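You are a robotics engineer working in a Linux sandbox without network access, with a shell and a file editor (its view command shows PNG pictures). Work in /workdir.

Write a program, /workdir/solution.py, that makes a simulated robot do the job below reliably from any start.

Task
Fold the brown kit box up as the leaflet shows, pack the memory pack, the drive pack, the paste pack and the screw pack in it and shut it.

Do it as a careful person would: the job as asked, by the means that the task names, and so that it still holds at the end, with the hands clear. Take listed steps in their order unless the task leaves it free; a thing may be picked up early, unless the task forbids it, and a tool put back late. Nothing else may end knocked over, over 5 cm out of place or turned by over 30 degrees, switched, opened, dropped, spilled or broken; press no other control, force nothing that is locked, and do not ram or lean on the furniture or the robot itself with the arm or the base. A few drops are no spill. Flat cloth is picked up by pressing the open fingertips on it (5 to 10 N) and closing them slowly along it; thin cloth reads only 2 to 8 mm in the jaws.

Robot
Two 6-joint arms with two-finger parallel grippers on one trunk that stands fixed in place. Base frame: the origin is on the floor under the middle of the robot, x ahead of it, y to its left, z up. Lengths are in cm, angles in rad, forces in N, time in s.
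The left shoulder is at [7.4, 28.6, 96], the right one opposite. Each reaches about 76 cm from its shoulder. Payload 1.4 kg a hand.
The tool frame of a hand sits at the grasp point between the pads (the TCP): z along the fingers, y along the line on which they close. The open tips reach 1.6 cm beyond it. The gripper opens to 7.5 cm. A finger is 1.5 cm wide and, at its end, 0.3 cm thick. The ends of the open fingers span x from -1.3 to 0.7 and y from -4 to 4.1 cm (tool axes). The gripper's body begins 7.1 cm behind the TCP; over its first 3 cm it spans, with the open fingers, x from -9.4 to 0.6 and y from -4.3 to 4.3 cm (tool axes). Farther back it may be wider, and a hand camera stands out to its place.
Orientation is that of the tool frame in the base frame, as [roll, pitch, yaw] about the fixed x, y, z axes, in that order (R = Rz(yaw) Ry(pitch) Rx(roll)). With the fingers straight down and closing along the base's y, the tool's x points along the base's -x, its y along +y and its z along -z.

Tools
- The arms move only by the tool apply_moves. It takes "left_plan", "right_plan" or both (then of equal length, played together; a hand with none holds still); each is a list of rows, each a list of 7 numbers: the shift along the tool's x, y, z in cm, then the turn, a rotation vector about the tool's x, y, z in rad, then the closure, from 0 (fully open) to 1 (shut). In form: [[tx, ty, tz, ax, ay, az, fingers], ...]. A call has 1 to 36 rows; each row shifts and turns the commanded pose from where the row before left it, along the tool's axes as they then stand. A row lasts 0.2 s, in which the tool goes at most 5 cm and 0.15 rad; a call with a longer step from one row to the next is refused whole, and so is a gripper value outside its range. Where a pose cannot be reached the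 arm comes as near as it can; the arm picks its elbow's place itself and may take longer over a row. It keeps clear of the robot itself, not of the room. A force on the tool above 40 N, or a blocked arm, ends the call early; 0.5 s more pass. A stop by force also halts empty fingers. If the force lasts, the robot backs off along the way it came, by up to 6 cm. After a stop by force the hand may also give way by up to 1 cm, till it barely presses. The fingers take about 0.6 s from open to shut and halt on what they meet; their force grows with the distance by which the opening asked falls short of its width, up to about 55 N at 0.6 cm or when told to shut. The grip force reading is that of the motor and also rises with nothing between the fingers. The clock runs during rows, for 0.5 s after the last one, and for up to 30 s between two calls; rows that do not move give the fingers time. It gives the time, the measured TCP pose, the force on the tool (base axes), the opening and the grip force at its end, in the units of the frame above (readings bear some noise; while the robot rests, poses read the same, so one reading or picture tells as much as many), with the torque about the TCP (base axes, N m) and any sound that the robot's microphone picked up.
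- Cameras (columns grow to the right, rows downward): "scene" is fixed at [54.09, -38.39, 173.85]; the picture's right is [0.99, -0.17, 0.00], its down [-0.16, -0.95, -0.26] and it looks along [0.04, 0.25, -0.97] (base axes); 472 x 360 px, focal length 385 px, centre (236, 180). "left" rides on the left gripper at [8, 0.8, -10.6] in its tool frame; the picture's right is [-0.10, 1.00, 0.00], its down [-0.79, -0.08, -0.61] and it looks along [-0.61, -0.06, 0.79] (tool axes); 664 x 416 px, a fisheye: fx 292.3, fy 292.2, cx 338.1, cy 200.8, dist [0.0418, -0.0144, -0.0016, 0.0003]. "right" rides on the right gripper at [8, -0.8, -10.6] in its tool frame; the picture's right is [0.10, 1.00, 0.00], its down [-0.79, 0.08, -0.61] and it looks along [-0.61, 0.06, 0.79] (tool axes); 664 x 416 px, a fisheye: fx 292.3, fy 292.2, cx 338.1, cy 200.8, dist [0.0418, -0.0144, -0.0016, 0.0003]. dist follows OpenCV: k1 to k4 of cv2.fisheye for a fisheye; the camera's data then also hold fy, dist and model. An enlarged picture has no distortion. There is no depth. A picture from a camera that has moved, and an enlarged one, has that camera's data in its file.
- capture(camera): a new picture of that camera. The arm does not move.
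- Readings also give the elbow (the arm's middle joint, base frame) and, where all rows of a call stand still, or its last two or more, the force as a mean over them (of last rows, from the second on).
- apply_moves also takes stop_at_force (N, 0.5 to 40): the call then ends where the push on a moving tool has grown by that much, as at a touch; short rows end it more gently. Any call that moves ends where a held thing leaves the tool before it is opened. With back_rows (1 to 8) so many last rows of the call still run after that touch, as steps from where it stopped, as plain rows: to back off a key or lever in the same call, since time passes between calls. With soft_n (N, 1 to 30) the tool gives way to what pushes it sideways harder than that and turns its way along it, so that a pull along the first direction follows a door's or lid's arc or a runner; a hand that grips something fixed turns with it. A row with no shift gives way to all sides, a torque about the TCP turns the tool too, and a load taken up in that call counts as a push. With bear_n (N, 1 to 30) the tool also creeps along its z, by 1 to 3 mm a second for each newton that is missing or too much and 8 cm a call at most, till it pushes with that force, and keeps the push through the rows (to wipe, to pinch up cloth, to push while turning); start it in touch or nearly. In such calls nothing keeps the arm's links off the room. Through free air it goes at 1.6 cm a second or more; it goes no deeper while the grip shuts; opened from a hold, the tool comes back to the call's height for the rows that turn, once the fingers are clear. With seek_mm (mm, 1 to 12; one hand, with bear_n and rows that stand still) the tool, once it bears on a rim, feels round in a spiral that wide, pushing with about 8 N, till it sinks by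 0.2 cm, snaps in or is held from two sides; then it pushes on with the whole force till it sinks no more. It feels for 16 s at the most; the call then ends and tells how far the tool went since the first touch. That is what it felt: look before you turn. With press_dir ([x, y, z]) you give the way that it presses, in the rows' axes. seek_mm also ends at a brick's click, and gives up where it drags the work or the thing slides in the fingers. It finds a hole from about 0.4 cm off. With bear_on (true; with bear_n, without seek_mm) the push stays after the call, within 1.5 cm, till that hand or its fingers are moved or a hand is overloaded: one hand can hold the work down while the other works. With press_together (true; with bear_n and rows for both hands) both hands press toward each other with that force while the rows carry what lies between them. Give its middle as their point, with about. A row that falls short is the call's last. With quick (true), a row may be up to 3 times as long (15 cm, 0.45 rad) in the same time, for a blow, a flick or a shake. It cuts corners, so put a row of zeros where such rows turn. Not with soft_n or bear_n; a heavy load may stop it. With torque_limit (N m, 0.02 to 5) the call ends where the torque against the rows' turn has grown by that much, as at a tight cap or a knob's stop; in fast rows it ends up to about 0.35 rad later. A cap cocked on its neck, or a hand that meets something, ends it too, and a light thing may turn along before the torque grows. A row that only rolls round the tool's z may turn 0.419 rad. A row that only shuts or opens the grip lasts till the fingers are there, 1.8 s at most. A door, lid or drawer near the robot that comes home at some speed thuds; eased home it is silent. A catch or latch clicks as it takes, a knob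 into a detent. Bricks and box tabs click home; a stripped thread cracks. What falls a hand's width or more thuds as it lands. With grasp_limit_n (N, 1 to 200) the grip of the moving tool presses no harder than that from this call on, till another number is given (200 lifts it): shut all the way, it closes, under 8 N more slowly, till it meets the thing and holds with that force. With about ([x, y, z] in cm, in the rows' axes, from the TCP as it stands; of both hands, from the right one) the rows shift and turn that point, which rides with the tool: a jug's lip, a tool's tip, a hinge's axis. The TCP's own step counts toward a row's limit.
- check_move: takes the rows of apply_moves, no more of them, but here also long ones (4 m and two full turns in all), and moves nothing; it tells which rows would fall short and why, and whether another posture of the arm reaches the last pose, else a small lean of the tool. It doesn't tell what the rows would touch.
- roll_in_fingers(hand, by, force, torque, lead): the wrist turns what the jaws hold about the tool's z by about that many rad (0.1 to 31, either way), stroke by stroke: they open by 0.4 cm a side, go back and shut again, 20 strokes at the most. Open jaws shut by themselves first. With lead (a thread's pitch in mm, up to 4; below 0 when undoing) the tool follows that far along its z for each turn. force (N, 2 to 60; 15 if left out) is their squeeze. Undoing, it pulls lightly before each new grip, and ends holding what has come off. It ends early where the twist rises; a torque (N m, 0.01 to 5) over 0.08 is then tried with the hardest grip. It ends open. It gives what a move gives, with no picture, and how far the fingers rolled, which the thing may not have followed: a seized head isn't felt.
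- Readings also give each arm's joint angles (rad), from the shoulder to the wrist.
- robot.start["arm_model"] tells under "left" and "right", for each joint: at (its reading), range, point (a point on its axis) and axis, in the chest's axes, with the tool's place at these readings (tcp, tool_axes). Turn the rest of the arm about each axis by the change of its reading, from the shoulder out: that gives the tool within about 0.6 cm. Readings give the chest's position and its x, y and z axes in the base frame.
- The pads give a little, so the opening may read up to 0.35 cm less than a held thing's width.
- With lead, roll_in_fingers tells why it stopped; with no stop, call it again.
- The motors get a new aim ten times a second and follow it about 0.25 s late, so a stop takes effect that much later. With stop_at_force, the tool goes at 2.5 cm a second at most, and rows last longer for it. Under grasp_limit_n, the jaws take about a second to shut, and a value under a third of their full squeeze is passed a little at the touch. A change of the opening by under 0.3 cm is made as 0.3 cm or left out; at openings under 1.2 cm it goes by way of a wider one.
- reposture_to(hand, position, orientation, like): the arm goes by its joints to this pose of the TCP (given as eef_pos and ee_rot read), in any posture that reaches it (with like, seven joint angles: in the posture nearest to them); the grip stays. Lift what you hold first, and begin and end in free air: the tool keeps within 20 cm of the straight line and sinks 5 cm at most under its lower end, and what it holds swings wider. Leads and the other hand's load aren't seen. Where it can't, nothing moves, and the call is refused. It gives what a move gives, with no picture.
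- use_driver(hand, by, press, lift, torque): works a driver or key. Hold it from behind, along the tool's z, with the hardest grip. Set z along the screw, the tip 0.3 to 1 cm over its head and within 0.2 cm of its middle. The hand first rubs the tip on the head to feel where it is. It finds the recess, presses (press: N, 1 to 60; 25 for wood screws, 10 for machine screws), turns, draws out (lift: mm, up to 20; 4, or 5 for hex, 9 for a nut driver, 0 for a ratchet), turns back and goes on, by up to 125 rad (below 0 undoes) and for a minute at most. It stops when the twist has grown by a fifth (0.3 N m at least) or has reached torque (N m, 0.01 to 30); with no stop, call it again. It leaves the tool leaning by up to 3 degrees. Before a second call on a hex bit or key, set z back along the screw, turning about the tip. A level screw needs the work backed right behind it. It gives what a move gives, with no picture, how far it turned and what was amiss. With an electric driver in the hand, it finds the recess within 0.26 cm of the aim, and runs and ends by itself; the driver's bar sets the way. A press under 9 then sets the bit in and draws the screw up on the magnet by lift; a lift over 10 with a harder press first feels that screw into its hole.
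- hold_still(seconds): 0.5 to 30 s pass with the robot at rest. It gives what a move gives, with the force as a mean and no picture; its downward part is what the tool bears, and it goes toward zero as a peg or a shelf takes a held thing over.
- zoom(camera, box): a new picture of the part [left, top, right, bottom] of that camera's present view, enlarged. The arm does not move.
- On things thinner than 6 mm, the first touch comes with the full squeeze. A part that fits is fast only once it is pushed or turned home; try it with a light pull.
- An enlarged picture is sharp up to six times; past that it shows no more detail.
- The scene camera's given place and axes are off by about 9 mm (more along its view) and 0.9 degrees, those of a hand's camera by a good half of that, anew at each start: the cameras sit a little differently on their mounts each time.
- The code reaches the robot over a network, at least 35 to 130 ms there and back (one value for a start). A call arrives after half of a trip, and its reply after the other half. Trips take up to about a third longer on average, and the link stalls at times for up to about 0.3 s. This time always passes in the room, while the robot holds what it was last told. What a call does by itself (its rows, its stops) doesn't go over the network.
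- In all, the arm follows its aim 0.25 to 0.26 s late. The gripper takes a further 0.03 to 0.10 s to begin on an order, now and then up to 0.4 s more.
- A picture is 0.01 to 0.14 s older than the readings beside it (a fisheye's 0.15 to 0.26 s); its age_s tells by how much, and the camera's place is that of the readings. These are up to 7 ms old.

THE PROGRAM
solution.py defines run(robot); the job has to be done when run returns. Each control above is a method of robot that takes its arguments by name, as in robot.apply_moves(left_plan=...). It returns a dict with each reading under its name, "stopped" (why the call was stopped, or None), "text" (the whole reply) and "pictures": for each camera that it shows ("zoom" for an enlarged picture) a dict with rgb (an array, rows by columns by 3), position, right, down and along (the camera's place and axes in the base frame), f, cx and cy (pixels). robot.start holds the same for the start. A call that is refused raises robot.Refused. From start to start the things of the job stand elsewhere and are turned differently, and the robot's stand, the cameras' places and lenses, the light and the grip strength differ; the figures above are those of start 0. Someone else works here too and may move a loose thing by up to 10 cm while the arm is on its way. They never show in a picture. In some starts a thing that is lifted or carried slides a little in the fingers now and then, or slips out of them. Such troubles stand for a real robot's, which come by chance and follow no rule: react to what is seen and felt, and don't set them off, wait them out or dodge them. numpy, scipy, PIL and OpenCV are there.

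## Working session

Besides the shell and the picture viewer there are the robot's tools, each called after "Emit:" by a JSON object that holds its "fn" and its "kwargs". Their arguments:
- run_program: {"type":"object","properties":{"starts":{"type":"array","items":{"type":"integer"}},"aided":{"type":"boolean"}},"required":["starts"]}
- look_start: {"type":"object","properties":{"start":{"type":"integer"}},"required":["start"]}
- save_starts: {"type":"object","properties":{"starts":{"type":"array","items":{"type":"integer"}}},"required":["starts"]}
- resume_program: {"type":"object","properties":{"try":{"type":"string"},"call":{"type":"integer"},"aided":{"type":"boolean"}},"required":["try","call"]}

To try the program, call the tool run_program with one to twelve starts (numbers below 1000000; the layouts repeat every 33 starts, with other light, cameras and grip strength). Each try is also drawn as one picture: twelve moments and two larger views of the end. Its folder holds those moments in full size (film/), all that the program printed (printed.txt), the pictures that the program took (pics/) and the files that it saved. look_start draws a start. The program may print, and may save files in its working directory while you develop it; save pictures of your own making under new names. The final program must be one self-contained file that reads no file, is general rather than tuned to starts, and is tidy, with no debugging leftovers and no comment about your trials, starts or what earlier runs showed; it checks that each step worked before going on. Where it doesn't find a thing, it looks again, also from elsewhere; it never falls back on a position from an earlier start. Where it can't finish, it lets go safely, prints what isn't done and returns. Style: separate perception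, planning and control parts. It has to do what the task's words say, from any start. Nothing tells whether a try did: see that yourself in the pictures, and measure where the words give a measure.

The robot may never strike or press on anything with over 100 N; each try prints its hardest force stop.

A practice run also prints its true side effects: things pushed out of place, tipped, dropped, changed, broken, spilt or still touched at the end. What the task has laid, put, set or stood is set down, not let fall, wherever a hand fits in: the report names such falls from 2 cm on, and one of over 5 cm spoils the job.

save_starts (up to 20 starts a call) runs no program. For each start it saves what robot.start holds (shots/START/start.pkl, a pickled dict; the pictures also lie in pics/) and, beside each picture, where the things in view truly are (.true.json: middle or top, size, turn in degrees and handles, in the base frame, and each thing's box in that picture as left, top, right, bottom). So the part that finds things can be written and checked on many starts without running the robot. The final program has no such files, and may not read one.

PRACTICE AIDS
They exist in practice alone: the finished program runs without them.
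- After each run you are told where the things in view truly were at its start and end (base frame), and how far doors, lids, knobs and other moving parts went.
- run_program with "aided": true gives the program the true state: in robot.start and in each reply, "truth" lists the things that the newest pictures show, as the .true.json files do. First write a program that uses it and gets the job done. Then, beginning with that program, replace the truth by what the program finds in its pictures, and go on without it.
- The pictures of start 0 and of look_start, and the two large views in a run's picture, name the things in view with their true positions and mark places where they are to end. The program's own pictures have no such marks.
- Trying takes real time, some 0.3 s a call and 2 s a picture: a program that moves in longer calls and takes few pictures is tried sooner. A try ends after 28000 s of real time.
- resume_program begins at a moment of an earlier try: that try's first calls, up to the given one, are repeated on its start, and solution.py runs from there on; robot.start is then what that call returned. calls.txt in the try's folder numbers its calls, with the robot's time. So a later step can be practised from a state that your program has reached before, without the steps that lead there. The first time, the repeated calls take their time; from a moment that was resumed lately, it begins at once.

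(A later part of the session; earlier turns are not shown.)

```bash
cd /workdir; head -22 runs/027_start9/printed.txt | cut -c1-250
```

```text
# placed t 20.0 call 12
wingL slide ('left', 0, 1, -8, 34) (4.24, 0.2, np.float64(4.11)) -> 38.9,11.2,-34 
wingL ('left', 0, 'back', 1, -15, 0) (((0, 8.5), 90, -38), np.float64(3.1)) [ 1. -0. -5.] 38.9,11.2,-35 wingL=1 38.9,11.2,-35 wingL=1 [ 0. -1. -5.] -> 1.4
wingL ('left', 0, 'back', 1, -15, 0) (((0, 8.5), 90, -38), np.float64(3.1)) [ 1. -1. -5.] 39.0,11.3,-35  39.0,11.3,-35  [ 0. -1. -6.] -> 0.6
sideR slide ('left', 0, -1, 0, 48) (3.92, 0.1, 4.0) -> 38.9,11.5,-35 
  !! 105.8 ['right hand out of reach, approached as far as the arm can: row 14 (row 14: the arm would meet the other arm; short by 3.3 cm and 0.087 rad)']
  !! 107.5 ['right hand out of reach, approached as far as the arm can: row 2 (row 2: the arm would meet the other arm; short by 0.6 cm and 0.017 rad)']
  !! 113.9 ['right hand out of reach, approached as far as the arm can: row 4 (row 4: the arm would meet the other arm; short by 0.5 cm and 0.0 rad)']
sideR ('left', 0, 'pad', -1, -7, 0) (((-5, -13.5), 90, 0), np.float64(4.4)) [-0.  0. -3.] 38.9,11.5,-35  38.0,12.2,-36  [ 0. -0. -5.] -> 0.0
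sideR ('left', 0, 'pad', -1, -7, 0) (((-5, -13.5), 90, 0), np.float64(4.4)) [-0. -0. -3.] 38.2,12.2,-35  38.2,12.2,-35  [ 0. -1. -5.] -> 0.5
  !! 157.7 ['right hand out of reach, approached as far as the arm can: row 3 (row 3: the arm would meet the other arm; short by 0.7 cm and 0.035 rad)']
  REFUSED reposture_to it found no way there; nothing moved
  !! 158.8 ['right hand out of reach, approached as far as the arm can: row 2 (row 2: the arm would meet the other arm; short by 0.6 cm and 0.035 rad)']
  REFUSED reposture_to it found no way there; nothing moved
  !! 162.7 ['left hand out of reach, approached as far as the arm can: row 1 (row 1: the arm would meet the other arm; short by 1.4 cm and 0.017 rad)']
wingR ('left', 0, 'pad', 1, -7, 0) (((-5, 3.5), 60, -38), np.float64(5.6)) [-0.  0. -1.] 41.5,17.1,-32 heelR=1 wingR=1 41.5,17.1,-32 heelR=1 wingR=1 [ 0. -0. -5.] -> 1.0
  !! 184.1 ['left hand out of reach, approached as far as the arm can: row 18 (row 18: the arm would meet the other arm; short by 0.1 cm and 0.052 rad)']
  !! 186.6 ['right hand out of reach, approached as far as the arm can: row 1 (row 1: the arm would meet the other arm; short by 1.7 cm and 0.017 rad)']
  REFUSED reposture_to it found no way there; nothing moved
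  !! 193.0 ['the left forearm leant on something, up to 13 N']
  !! 193.8 ['the left forearm leant on something, up to 15 N']
  !! 194.6 ['the left forearm leant on something, up to 15 N']
```

View /workdir/runs/027_start9/film.png

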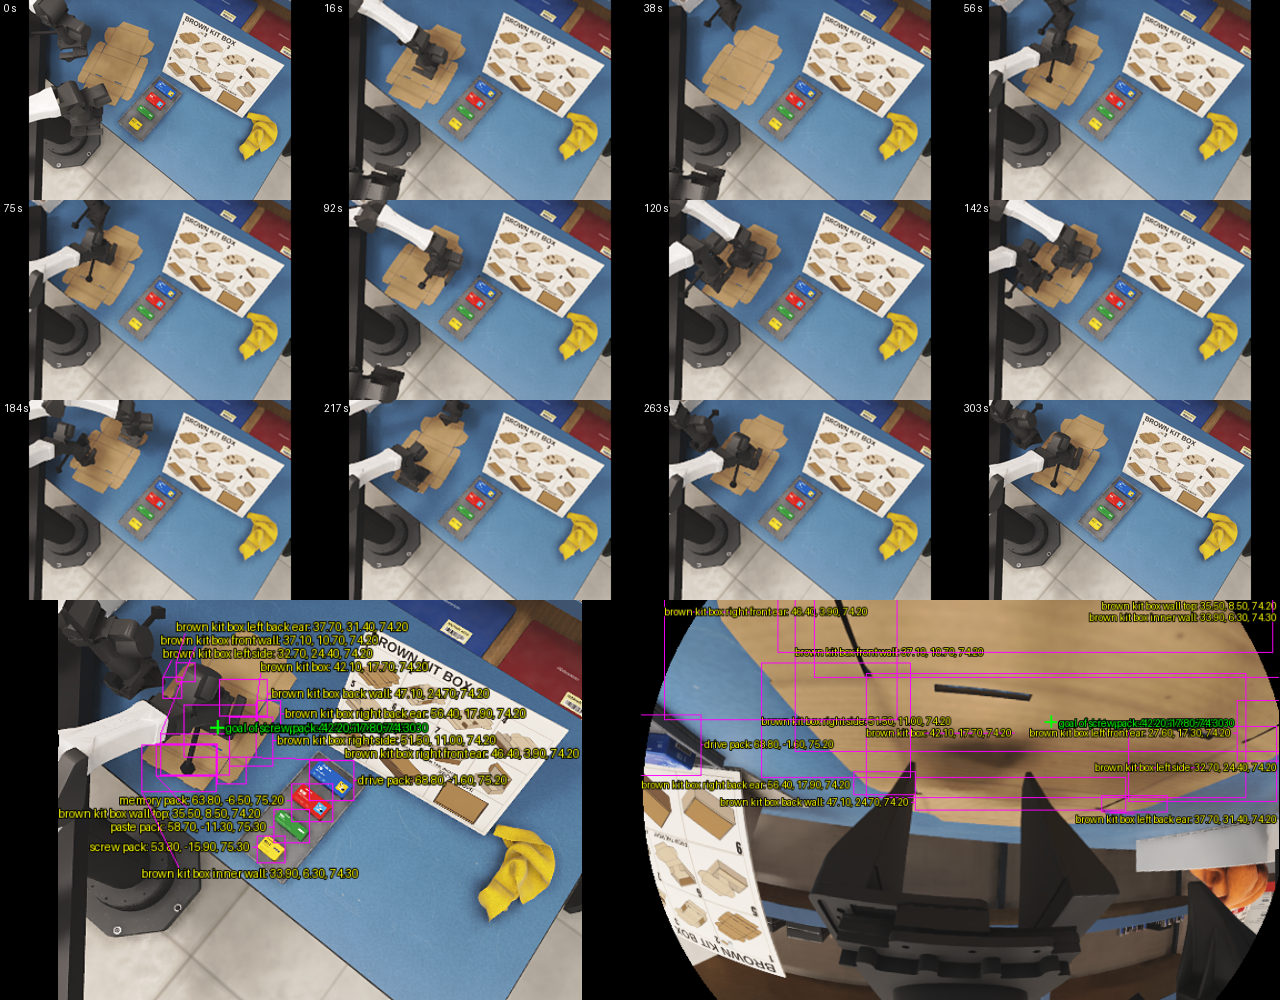

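```bash
cd /workdir; ls; ls dev runs; wc -l dev/*.py
```

```text
b.sh
dev
maps.py
maps2.py
mk.sh
pics
runs
sheet.py
shots
solution.py
start0
tmp
dev:
act_dev.py
arms_dev.py
box0.py
cal.py
ctl0.py
ctl1.py
dbg_dev.py
e1.py
e2.py
e3.py
e4.py
e5.py
e6.py
e7.py
errfit.py
errfit_lib.py
fake.py
fit0.py
fold_dev.py
fr.py
fr2.py
hand_dev.py
hull.py
hull2.py
kin.py
mkcal.py
ops_dev.py
plan_dev.py
sweep_dev.py
util.py

runs:
003_start18
004_start25
005_start25
006_start25
007_start0
007_start20
007_start9
008_start9
009_start0
010_start9
011_start9
012_start9
013_start9
014_start9
015_start9
016_start9
017_start20
017_start9
018_start9
019_start9
020_start9
021_start20
022_start9
023_start9
024_start9
025_start9
026_start9
027_start9
   26 dev/act_dev.py
  184 dev/arms_dev.py
   42 dev/box0.py
    1 dev/cal.py
   89 dev/ctl0.py
  143 dev/ctl1.py
   37 dev/dbg_dev.py
   13 dev/e1.py
   28 dev/e2.py
   14 dev/e3.py
   24 dev/e4.py
    8 dev/e5.py
   25 dev/e6.py
   21 dev/e7.py
   28 dev/errfit.py
   23 dev/errfit_lib.py
    4 dev/fake.py
   47 dev/fit0.py
   62 dev/fold_dev.py
   21 dev/fr.py
   15 dev/fr2.py
   32 dev/hand_dev.py
   25 dev/hull.py
   17 dev/hull2.py
  129 dev/kin.py
   22 dev/mkcal.py
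   97 dev/ops_dev.py
  166 dev/plan_dev.py
   82 dev/sweep_dev.py
   19 dev/util.py
 1444 total
```

View /workdir/tmp/leaf.png

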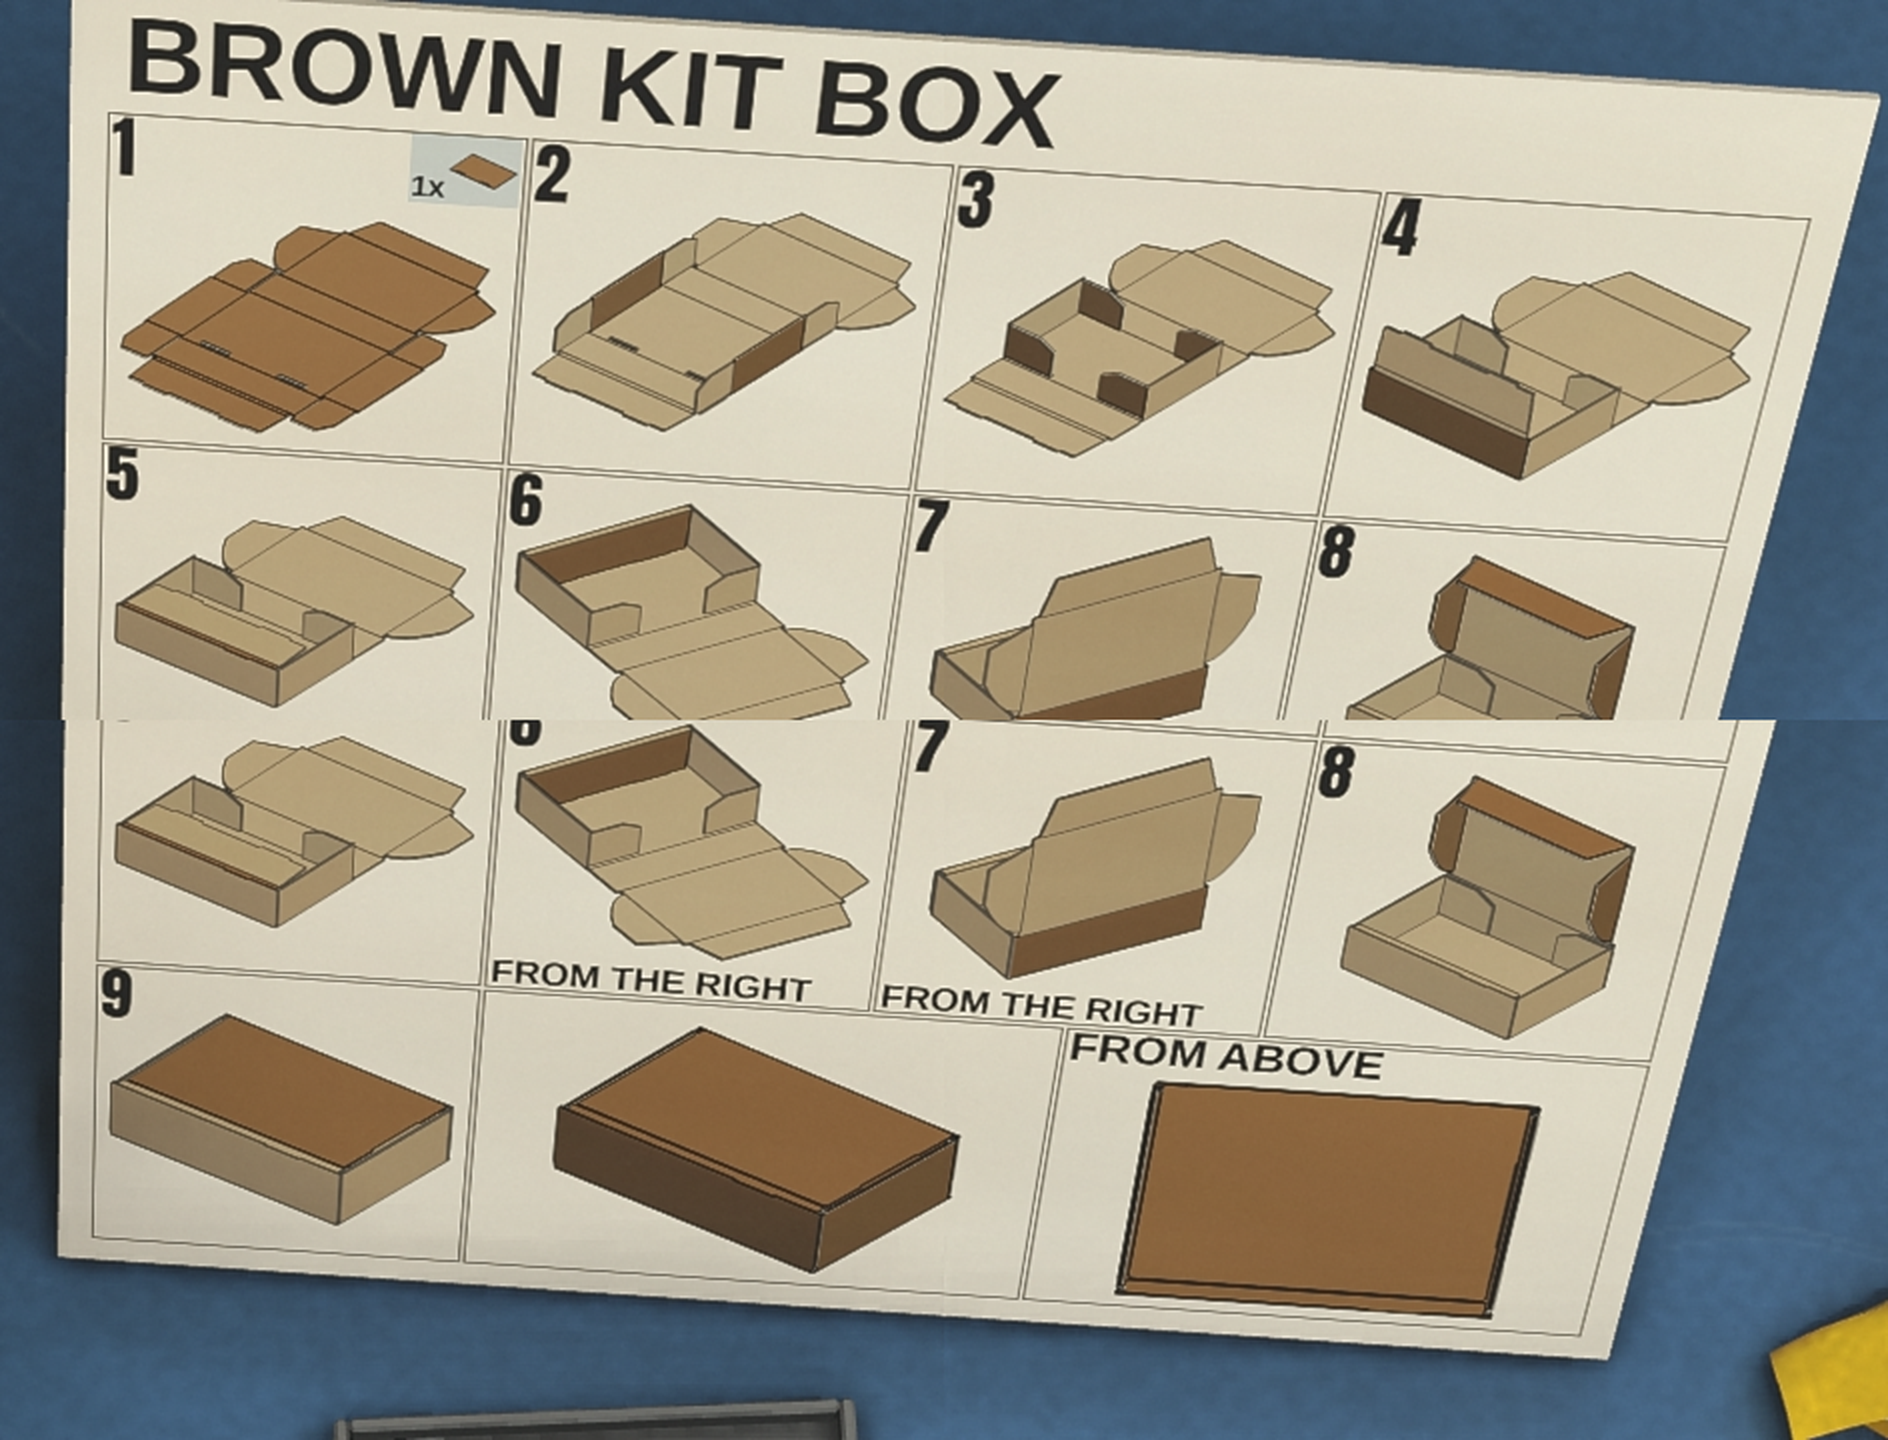

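View /workdir/start0/pics/000_scene.png

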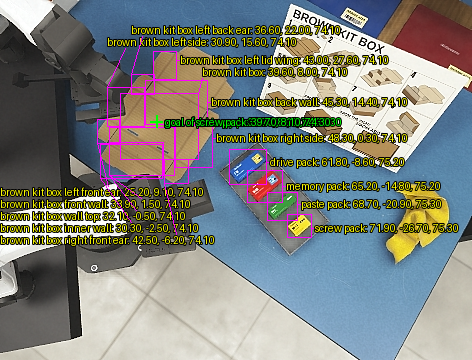

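```bash
cd /workdir; cat dev/kin.py dev/box0.py dev/cal.py dev/hand_dev.py dev/arms_dev.py dev/dbg_dev.py; cat b.sh mk.sh
```

```text
import numpy as np
from scipy.spatial.transform import Rotation

# ---------------------------------------------------------------- geometry

def unit(v):
    v = np.asarray(v, float)
    return v / np.linalg.norm(v)


def turn(vec):
    return Rotation.from_rotvec(np.asarray(vec, float)).as_matrix()


def turn_vec(R):
    return Rotation.from_matrix(R).as_rotvec()


def rx(a):
    c, s = np.cos(a), np.sin(a)
    return np.array([[1, 0, 0], [0, c, -s], [0, s, c]])


def ry(a):
    c, s = np.cos(a), np.sin(a)
    return np.array([[c, 0, s], [0, 1, 0], [-s, 0, c]])


def rz(a):
    c, s = np.cos(a), np.sin(a)
    return np.array([[c, -s, 0], [s, c, 0], [0, 0, 1]])


def pose(p=(0, 0, 0), R=None):
    T = np.eye(4)
    T[:3, 3] = p
    if R is not None:
        T[:3, :3] = R
    return T


def inv(T):
    return pose(-T[:3, :3].T @ T[:3, 3], T[:3, :3].T)


def apply(T, pts):
    return np.asarray(pts, float) @ T[:3, :3].T + T[:3, 3]


def blend(A, B, s):
    return pose(A[:3, 3] + s * (B[:3, 3] - A[:3, 3]),
                A[:3, :3] @ turn(s * turn_vec(A[:3, :3].T @ B[:3, :3])))


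def gap(A, B):
    """Distance and angle between two poses."""
    c = (np.trace(A[:3, :3].T @ B[:3, :3]) - 1) / 2
    return np.linalg.norm(A[:3, 3] - B[:3, 3]), np.arccos(np.clip(c, -1, 1))


def wrap(a):
    return (a + np.pi) % (2 * np.pi) - np.pi


# ---------------------------------------------------------------- arm model

MIRROR = {"left": -1, "right": 1}
UPPER, FORE, FORE_BEND = 26.4, np.hypot(24.5, 6.0), np.arctan2(6.0, 24.5)
WRIST, HAND, HAND_SIDE, SHOULDER_OUT, SHOULDER_Z = 7.4, 16.63, 4.4, 2.0, 96.0
TOOL_AXES = np.array([[0, 0, 1.0], [0, 1, 0], [-1, 0, 0]])
Q_LOW = np.array([-2.583, -1.536, 0.035, -1.536, 0.035, -2.059])
Q_HIGH = np.array([3.019, 2.059, 3.054, 1.536, 3.107, 2.059])


def arm_base(side):
    return np.array([6.0, -30.0 * MIRROR[side], SHOULDER_Z])


def arm_chain(side, q):
    """Joint points, joint axes and tool pose at the joint angles q."""
    m = MIRROR[side]
    R1 = rz(m * q[0])
    R2 = R1 @ ry(q[1])
    R3 = R1 @ ry(q[1] + q[2] - np.pi / 2)
    R4 = R3 @ ry(q[3])
    R5 = R4 @ rz(-m * (q[4] - np.pi / 2))
    R6 = R5 @ rx(m * q[5])
    base = arm_base(side)
    shoulder = base + R1[:, 0] * SHOULDER_OUT
    elbow = shoulder + R2[:, 2] * UPPER
    pitch = elbow + R3 @ [24.5, 0, 6.0]
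    wrist = pitch + R4[:, 0] * WRIST
    tool = pose(wrist + R6 @ [HAND, 0, -HAND_SIDE], R6 @ TOOL_AXES)
    points = np.array([base, shoulder, elbow, pitch, wrist, wrist])
    axes = np.array([m * R1[:, 2], R1[:, 1], R1[:, 1], R1[:, 1], -m * R4[:, 2], m * R5[:, 0]])
    return points, axes, tool


def forward(side, q):
    return arm_chain(side, q)[2]


def jacobian(side, q):
    points, axes, tool = arm_chain(side, q)
    return np.vstack([np.cross(axes, tool[:3, 3] - points).T, axes.T])


def inverse(side, T):
    """Joint angles for tool poses (4x4, or stacked) and their least margin to a limit."""
    m = MIRROR[side]
    T = np.asarray(T)
    X, Y, Z = T[..., :3, 0], T[..., :3, 1], T[..., :3, 2]
    w = T[..., :3, 3] - HAND * Z - HAND_SIDE * X - arm_base(side)
    yaw = np.arctan2(w[..., 1], w[..., 0])
    c, s = np.cos(yaw), np.sin(yaw)
    pitch = np.arctan2(-Z[..., 2], c * Z[..., 0] + s * Z[..., 1])
    pitch = wrap(pitch - 1.2) + 1.2
    across = lambda v: -s * v[..., 0] + c * v[..., 1]
    swing = np.arcsin(np.clip(across(Z), -1, 1))
    roll = np.arctan2(across(X), across(Y))
    r = np.hypot(w[..., 0], w[..., 1]) - SHOULDER_OUT - WRIST * np.cos(pitch)
    h = w[..., 2] + WRIST * np.sin(pitch)
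    d = np.hypot(r, h)
    bend = np.arccos(np.clip((d * d - UPPER ** 2 - FORE ** 2) / (2 * UPPER * FORE), -1, 1))
    q2 = np.arctan2(r, h) - np.arctan2(FORE * np.sin(bend), UPPER + FORE * np.cos(bend))
    q3 = bend + FORE_BEND
    q = np.stack([m * yaw, q2, q3, pitch + np.pi / 2 - q2 - q3, np.pi / 2 - m * swing, m * roll], -1)
    margin = np.minimum(q - Q_LOW, Q_HIGH - q).min(-1)
    return q, np.minimum(margin, (UPPER + FORE - d) * 0.12)
from kin import *
import cv2
TABLE=74.0
CARD=0.28
def _m(poly,s): return [(s*u,v) for u,v in poly][::int(s)]
def _sym(half): return half+[(-u,v) for u,v in half[::-1]]
PANELS={'base':(None,None,None,_sym([(9.15,-6.16),(9.15,6.16)])),
 'front':('base',(0,-6.16),(-1,0),_sym([(9.3,-11.1),(9.3,-6.7),(9.15,-6.16)])),
 'top':('front',(0,-10.96),(-1,0),_sym([(8.87,-11.64),(8.87,-10.96)])),
 'inner':('top',(0,-11.64),(-1,0),_sym([(3.2,-16.31),(3.45,-16.6),(6.6,-16.6),(6.85,-16.31),(8.57,-16.31),(8.85,-11.64)])),
 'back':('base',(0,6.16),(1,0),_sym([(9.15,6.16),(9.15,10.95)])),
 'lid':('back',(0,10.95),(1,0),_sym([(8.76,10.95),(8.76,22.24)])),
 'flap':('lid',(0,22.24),(1,0),_sym([(8.18,22.24),(7.0,26.14)]))}
for s,n in ((-1,'L'),(1,'R')):
    PANELS['side'+n]=('base',(s*9.15,0),(0,-s),_m([(9.15,-5.85),(13.93,-5.85),(13.93,5.85),(9.15,5.85)],s))
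    PANELS['ear'+n]=('side'+n,(0,-5.82),(-1,0),_m([(9.42,-11.88),(12.7,-11.88),(13.72,-9.85),(13.72,-5.82),(9.42,-5.82)],s))
    PANELS['heel'+n]=('side'+n,(0,5.82),(1,0),_m([(9.42,5.82),(13.7,5.82),(13.7,9.32),(12.7,11.28),(9.42,11.28)],s))
    PANELS['wing'+n]=('lid',(s*8.76,0),(0,-s),_m([(8.76,11.5),(9.4,11.65),(10.15,12.13),(11.0,13.0),(11.85,14.3),(12.65,15.9),(12.65,19.95),(8.76,21.54)],s))
NAMES=list(PANELS); HINGES=NAMES[1:]
TRUE_NAME={'front':'front wall','top':'wall top','inner':'inner wall','back':'back wall','lid':'lid','flap':'lid flap','sideL':'left side','sideR':'right side','earL':'left front ear','earR':'right front ear','heelL':'left back ear','heelR':'right back ear','wingL':'left lid wing','wingR':'right lid wing'}
def frames(ang):
    """flat (u,v,w) -> box frame (origin on the table); angles in degrees"""
    F={'base':pose([0,0,CARD/2])}
    for n in HINGES:
        par,p,a,_=PANELS[n]; R=turn(np.radians(ang.get(n,0))*np.array([*a,0.])); p=np.array([*p,0.])
        F[n]=F[par]@pose(p-R@p,R)
    return F
def inside(poly,P):
    poly=np.asarray(poly); x,y=P[...,0,None],P[...,1,None]; a=poly;b=np.roll(poly,-1,0)
    with np.errstate(all='ignore'):
        c=((a[:,1]>y)!=(b[:,1]>y))&(x<(b[:,0]-a[:,0])*(y-a[:,1])/(b[:,1]-a[:,1])+a[:,0])
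    return c.sum(-1)%2==1
def outline(step=0.4):
    out=[]
    for i,n in enumerate(NAMES):
        poly=np.array(PANELS[n][3])
        for a,b in zip(poly,np.roll(poly,-1,0)):
            L=np.linalg.norm(b-a); t=(b-a)/L; nn=np.array([t[1],-t[0]]); m=int(L/step)
            for s in (np.arange(m)+.5)/max(m,1):
                p=a+s*(b-a)
                if not any(inside(PANELS[k][3],p+nn*d) for k in NAMES if k!=n for d in (0.1,.25,0.45)): out.append([i,*p,*nn])
    return np.array(out)
CAL={0: {'left': [0.007, -0.0118, 0.0042, 0.0602, -0.0042, -0.015, 1.7726, 0.3076, -0.4436, -0.207, 0.0277, -0.025, -0.0017, 0.0004, 0.0021], 'right': [-0.0158, -0.0143, 0.007, 0.005, -0.0115, 0.0174, -0.0397, 0.2711, -0.1185, -0.4584, 0.2258, -0.3472, 0.0007, 0.0008, 0.0041]}, 9: {'left': [0.0002, -0.0171, 0.0109, -0.0198, 0.0222, -0.0137, 0.0078, -0.3492, 0.0386, 0.1447, 0.4, 0.1203, -0.0097, -0.0019, -0.0013], 'right': [0.0079, -0.0133, 0.0028, 0.0323, 0.0258, 0.0589, 1.1338, -0.2319, -0.2032, -0.1028, -0.0909, -0.7378, 0.0009, -0.009, -0.0026]}, 20: {'left': [0.0115, -0.0235, 0.0162, 0.057, 0.0467, 0.0521, 1.9381, -0.6013, -0.4282, -0.087, 0.1868, -0.0783, -0.0006, 0.003, 0.0005], 'right': [0.0055, -0.0124, -0.0031, 0.0374, 0.0492, 0.0161, 0.4564, 0.3793, -0.314, -0.8678, 0.1001, 0.8943, -0.0002, -0.0016, 0.0035]}}
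from kin import *
# ---------------------------------------------------------------- hand shape
TIP = 1.6
HAND_BLOCKS = np.array([[[-9.4, -4.4, -8.3], [0.6, 4.4, -5.9]],
                        [[-7.3, -2.9, -19.5], [-1.5, 2.9, -8.3]],
                        [[-9.7, -2.0, -10.5], [-7.0, 2.0, -8.3]],
                        [[-1.5, -0.8, -13.2], [7.5, 0.8, -11.8]],
                        [[7.3, -2.0, -13.0], [9.7, 2.0, -10.4]]])
BLADE_Z = [-5.9, -5.2, -3.7, -1.7, 0.3, TIP]
BLADE_BACK = [-9.2, -9.2, -5.7, -3.5, -1.6, -0.4]
BLADE_THICK = [2.3, 2.3, 1.6, 1.0, 0.6, 0.25]


def hand_clearance(tool, width, points, blades=True):
    """Rough distance from each point to the hand at this pose; below zero inside it."""
    p = apply(inv(tool), points)
    out = np.maximum(HAND_BLOCKS[:, None, 0] - p, p - HAND_BLOCKS[:, None, 1])
    best = np.where(out.max(-1) > 0, np.linalg.norm(np.maximum(out, 0), axis=-1), out.max(-1)).min(0)
    if blades:
        x, y, z = p[:, 0], np.abs(p[:, 1]) - width / 2, p[:, 2]
        out = np.stack([np.maximum(x - 0.55, 0.72 * (np.interp(z, BLADE_Z, BLADE_BACK) - x)),
                        np.maximum(-y, y - np.interp(z, BLADE_Z, BLADE_THICK)),
                        np.maximum(z - TIP, BLADE_Z[0] - z)], -1)
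        best = np.minimum(best, np.where(out.max(-1) > 0, np.linalg.norm(np.maximum(out, 0), axis=-1), out.max(-1)))
    return best


def hand_corners(width):
    """Outermost points of the hand, without the fingertips, in the tool frame."""
    pts = [[b[i, 0], b[j, 1], b[k, 2]] for b in HAND_BLOCKS for i in (0, 1) for j in (0, 1) for k in (0, 1)]
    pts += [[x, s * (width / 2 + 2.3), z] for x in (-9.2, 0.6) for s in (-1, 1) for z in (-5.2, -5.9)]
    return np.array(pts)
from kin import *
from hand_dev import *
from collections import namedtuple
# ---------------------------------------------------------------- control of the arms

SIDES = ("left", "right")
OTHER = {"left": "right", "right": "left"}
OPEN = 7.5
STIFFNESS = np.array([80, 80, 80, 10, 10, 10.0])
FRICTION = np.array([0.0048, 0.015, 0.008, 0.007, 0.007, 0.0078])
SAG = np.array([0, 0.001, 0.0015, 0.0045, 0.002, 0])
PLAY = np.array([0.003, 0.001, 0, 0, 0.001, 0])
DOWN = np.array([0, 0, -1.0])

Way = namedtuple("Way", "pose width force at", defaults=(OPEN, np.zeros(3), np.array([0, 0, TIP])))
Way.__doc__ = "A place on a hand's way: pose, opening, the force to exert and its point in the tool frame."


def weight_torques(side, q):
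    points, axes, T = arm_chain(side, q)
    centres = np.array([(points[1] + points[2]) / 2, (points[2] + points[3]) / 2, (points[3] + points[4]) / 2,
                        points[4] + 2 * T[:3, 2], points[4] + 8 * T[:3, 2] + 0.3 * T[:3, 0]])
    masses = np.triu(np.ones((6, 6)))[:, 1:] * [1.4, 1.0, 0.47, 0.4, 0.7]
    lever = masses @ centres - masses.sum(1)[:, None] * points
    return 0.0981 * (axes[:, 1] * lever[:, 0] - axes[:, 0] * lever[:, 1])


def lead(side, q, way):
    """How far the soft joints must be told to go beyond q to exert the way's force."""
    if not np.any(way.force):
        return np.zeros(6)
    points, axes, T = arm_chain(side, q)
    return np.cross(axes, apply(T, way.at) - points) @ way.force / 100 / STIFFNESS


class Arm:
    """One arm: its errors, where it is, and what it was last told."""

    def __init__(self, side):
        self.side = side
        self.errors = np.zeros(15)
        self.moving = np.zeros(6)
        self.bias = np.array([0, -0.003, 0, 0, 0, 0])
        self.q = self.width = self.squeeze = self.aim = self.goal = None

    def read(self, reply):
        self.q = np.array(reply[self.side + "_joint angles"])[[0, 1, 3, 4, 5, 6]]
        self.width = reply[self.side + "_grip_width"]
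        self.squeeze = reply[self.side + "_finger_force"]

    def joints_for(self, T):
        q = inverse(self.side, pose(-self.errors[6:9]) @ T)[0]
        return q - self.errors[:6] - SAG * weight_torques(self.side, q)

    def pose_at(self, q, errors=None):
        errors = self.errors if errors is None else errors
        return pose(errors[6:9]) @ forward(self.side, q + errors[:6] + SAG * weight_torques(self.side, q))

    @property
    def rest(self):
        return self.q - PLAY * self.moving

    @property
    def pose(self):
        return self.pose_at(self.rest)

    def felt(self):
        """The force that the hand exerts, from how far the joints trail their aims."""
        trail = inverse(self.side, self.aim)[0] - self.q - self.bias - self.moving * FRICTION
        points, axes, T = arm_chain(self.side, self.q)
        J = np.cross(axes, apply(T, self.goal.at) - points) / 100
        spread = np.array([0.002, 0.004, 0.004, 0.004, 0.003, 0.003])
        return np.linalg.lstsq(J / (STIFFNESS * spread)[:, None], trail / spread, rcond=None)[0]

    def rows_for(self, stops, counts, by_joints):
        """Aims and openings that lead through the stops, allowing for friction and the wanted forces."""
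        last = self.goal
        x = self.joints_for(last.pose) if np.any(last.force) else self.rest
        rows, run = [], np.zeros(6)
        for stop, count in zip(stops, counts):
            q0, q1 = self.joints_for(last.pose), self.joints_for(stop.pose)
            for s in np.arange(1, count + 1) / count:
                q = q0 + s * (q1 - q0) if by_joints else self.joints_for(blend(last.pose, stop.pose, s))
                mix = Way(None, *(np.add(a, s * np.subtract(b, a)) for a, b in zip(last[1:], stop[1:])))
                step = q - x
                moves = np.abs(step) > 0.001
                run = np.where(moves, np.where(np.sign(step) == self.moving, run, 0) + np.abs(step), run)
                self.moving = np.where(moves, np.sign(step), self.moving)
                x = np.where(moves, q, x)
                aim = x + lead(self.side, q, mix) + self.bias + self.moving * (FRICTION + PLAY)
                rows.append((forward(self.side, np.clip(aim, Q_LOW + 0.003, Q_HIGH - 0.003)), mix.width))
            last = stop
        self.goal = last
        return rows, x, run


class Rig:
    """Both arms, moved along ways given in true base coordinates."""

    def __init__(self, robot):
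        self.robot = robot
        self.arms = {side: Arm(side) for side in SIDES}
        self.read(robot.start)
        for arm in self.arms.values():
            arm.aim, arm.goal = forward(arm.side, arm.q), Way(arm.pose)

    def __getitem__(self, side):
        return self.arms[side]

    def read(self, reply):
        for arm in self.arms.values():
            arm.read(reply)
        return reply

    def follow(self, ways, step=2.0, turn_step=0.08, by_joints=False, **options):
        """Move the hands through their lists of stops together. Tells whether they got through."""
        counts = []
        for i in range(len(next(iter(ways.values())))):
            count = 1
            for side, stops in ways.items():
                last = stops[i - 1] if i else self[side].goal
                far, angle = gap(last.pose, stops[i].pose)
                count = max(count, far / step, angle / turn_step, np.linalg.norm(stops[i].force - last.force) / 5)
            counts.append(int(np.ceil(count * (1.4 if by_joints else 1))))
        plans = {side: self[side].rows_for(stops, counts, by_joints) for side, stops in ways.items()}
        if not self.send({side: plan[0] for side, plan in plans.items()}, **options):
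            return False
        for side, (_, q, run) in plans.items():
            arm = self[side]
            if not np.any(arm.goal.force):
                arm.bias = arm.bias + np.where(run > 0.008, 0.3 * np.clip(q - arm.rest, -0.01, 0.01), 0)
        return True

    def move(self, side, *stops, **options):
        return self.follow({side: list(stops)}, **options)

    def send(self, aims, **options):
        rows = {side: [] for side in aims}
        for i in range(len(next(iter(aims.values())))):
            gaps = [gap(self[side].aim, aims[side][i][0]) for side in aims]
            parts = int(np.ceil(max(max(far / 4.8, angle / 0.14, 0.001) for far, angle in gaps)))
            for side in aims:
                arm, (T, width) = self[side], aims[side][i]
                start = arm.aim
                for j in range(parts):
                    now = blend(start, T, (j + 1) / parts)
                    D, arm.aim = inv(arm.aim) @ now, now
                    closure = float(np.clip(1 - width / OPEN, 0, 1))
                    rows[side].append([*D[:3, 3].tolist(), *turn_vec(D[:3, :3]).tolist(), closure])
        for first in range(0, len(next(iter(rows.values()))), 36):
            plans = {side + "_plan": rows[side][first:first + 36] for side in rows}
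            reply = self.read(self.robot.apply_moves(**plans, **options))
            if reply["stopped"] or "out of reach" in reply["text"]:
                for side in aims:
                    self.anchor(side)
                return False
        return True

    def anchor(self, side):
        """Let the arm rest where it is, so that its commanded pose is known again."""
        arm = self[side]
        q = np.clip(arm.q + arm.bias, Q_LOW + 0.003, Q_HIGH - 0.003)
        arm.aim = forward(side, q)
        try:
            self.read(self.robot.reposture_to(
                hand=side, position=arm.aim[:3, 3].tolist(), like=np.insert(q, 2, 0).tolist(),
                orientation=Rotation.from_matrix(arm.aim[:3, :3]).as_euler("xyz").tolist()))
        except self.robot.Refused:
            arm.aim = forward(side, arm.q)
        arm.goal = Way(arm.pose, arm.goal.width)

    def settle(self, side, within=0.12):
        arm = self[side]
        for _ in range(3):
            if gap(arm.pose, arm.goal.pose)[0] > within:
                self.move(side, arm.goal)

    def grip(self, side, width, **options):
        arm = self[side]
        arm.goal = arm.goal._replace(width=width)
        return self.send({side: [(arm.aim, width)]}, **options)

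    def wait(self, seconds=0.5):
        self.read(self.robot.hold_still(seconds=seconds))
from arms_dev import *
from box0 import *
import json,pickle,time
np.set_printoptions(precision=2,suppress=True,linewidth=170)
class Spy:
    """dev only: logs odd replies, keeps truth"""
    def __init__(s,robot):
        s.r=robot; s.start=robot.start; s.Refused=robot.Refused; s.truth={}; s.t=0; s.n=0; s.take(robot.start)
    def take(s,r):
        s.t=r.get('t',s.t); s.last=r
        for t in r.get('truth',[]) or []: s.truth[t['name'].replace('brown kit box ','')]=t
    def __getattr__(s,name):
        def call(**kw):
            try: r=getattr(s.r,name)(**kw)
            except s.Refused as e: print('  REFUSED',name,str(e)[:100]); raise
            s.take(r); s.n+=1
            if name in('apply_moves','reposture_to','hold_still'):
                odd=[l for l in r['text'].split('\n') if l and not l.startswith(('t:','left_','right_','chest','left joints','right joints','stops so far'))]
                if odd: print('  !!',s.t,str(odd)[:200])
            return r
        return call
    def box(s):
        b=s.truth['brown kit box']; return pose([*b['centre'][:2],74],rz(np.radians(b['yaw'])))
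    def angles(s): return {n:s.truth[TRUE_NAME[n]]['now'] if TRUE_NAME[n] in s.truth else 0. for n in HINGES}
    def say(s):
        b=s.truth['brown kit box']
        return f"{b['centre'][0]},{b['centre'][1]},{b['yaw']:.0f} "+(f"TILT{b['tilt']} " if b['tilt'] else '')+' '.join(f"{k}={v:.0f}" for k,v in s.angles().items() if abs(v)>.6)
def save_state(spy,rig,tag,extra=None):
    pickle.dump((spy.t,{k:dict(a.__dict__,goal=tuple(a.goal)) for k,a in rig.arms.items()},spy.truth,extra),open(f'state_{tag}.pkl','wb')); print('#',tag,'t',spy.t,'call',spy.n)
def load_state(spy,rig,run,tag):
    t,A,truth,extra=pickle.load(open(f'/workdir/runs/{run}/state_{tag}.pkl','rb'))
    for k,d in A.items(): rig[k].__dict__.update(d,goal=Way(*d['goal']))
    spy.truth=truth; spy.take(spy.start); return extra
def scene_at(spy,p,half):
    if not hasattr(scene_at,'c'): scene_at.c=spy.start.get('pictures',{}).get('scene') or spy.capture(camera='scene')['pictures']['scene']
    c=scene_at.c; d=np.asarray(p)-c['position'];z=d@c['along'];u=c['cx']+c['f']*(d@c['right'])/z;v=c['cy']+c['f']*(d@c['down'])/z;h=half*c['f']/z
    return spy.zoom(camera='scene',box=[float(x) for x in(max(0,u-h*1.3),max(0,v-h),min(472,u+h*1.3),min(360,v+h))])
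#!/bin/bash
cd /workdir; ./mk.sh dev/kin.py dev/box0.py dev/cal.py dev/hand_dev.py dev/arms_dev.py dev/dbg_dev.py dev/plan_dev.py dev/fold_dev.py dev/act_dev.py "$@"
#!/bin/bash
# concatenate dev files into solution.py
cd /workdir; cat "$@" | grep -v -E '^from (kin|ctl0|ctl1|box0|cal|[a-z0-9_]+_dev) import \*' > solution.py
```

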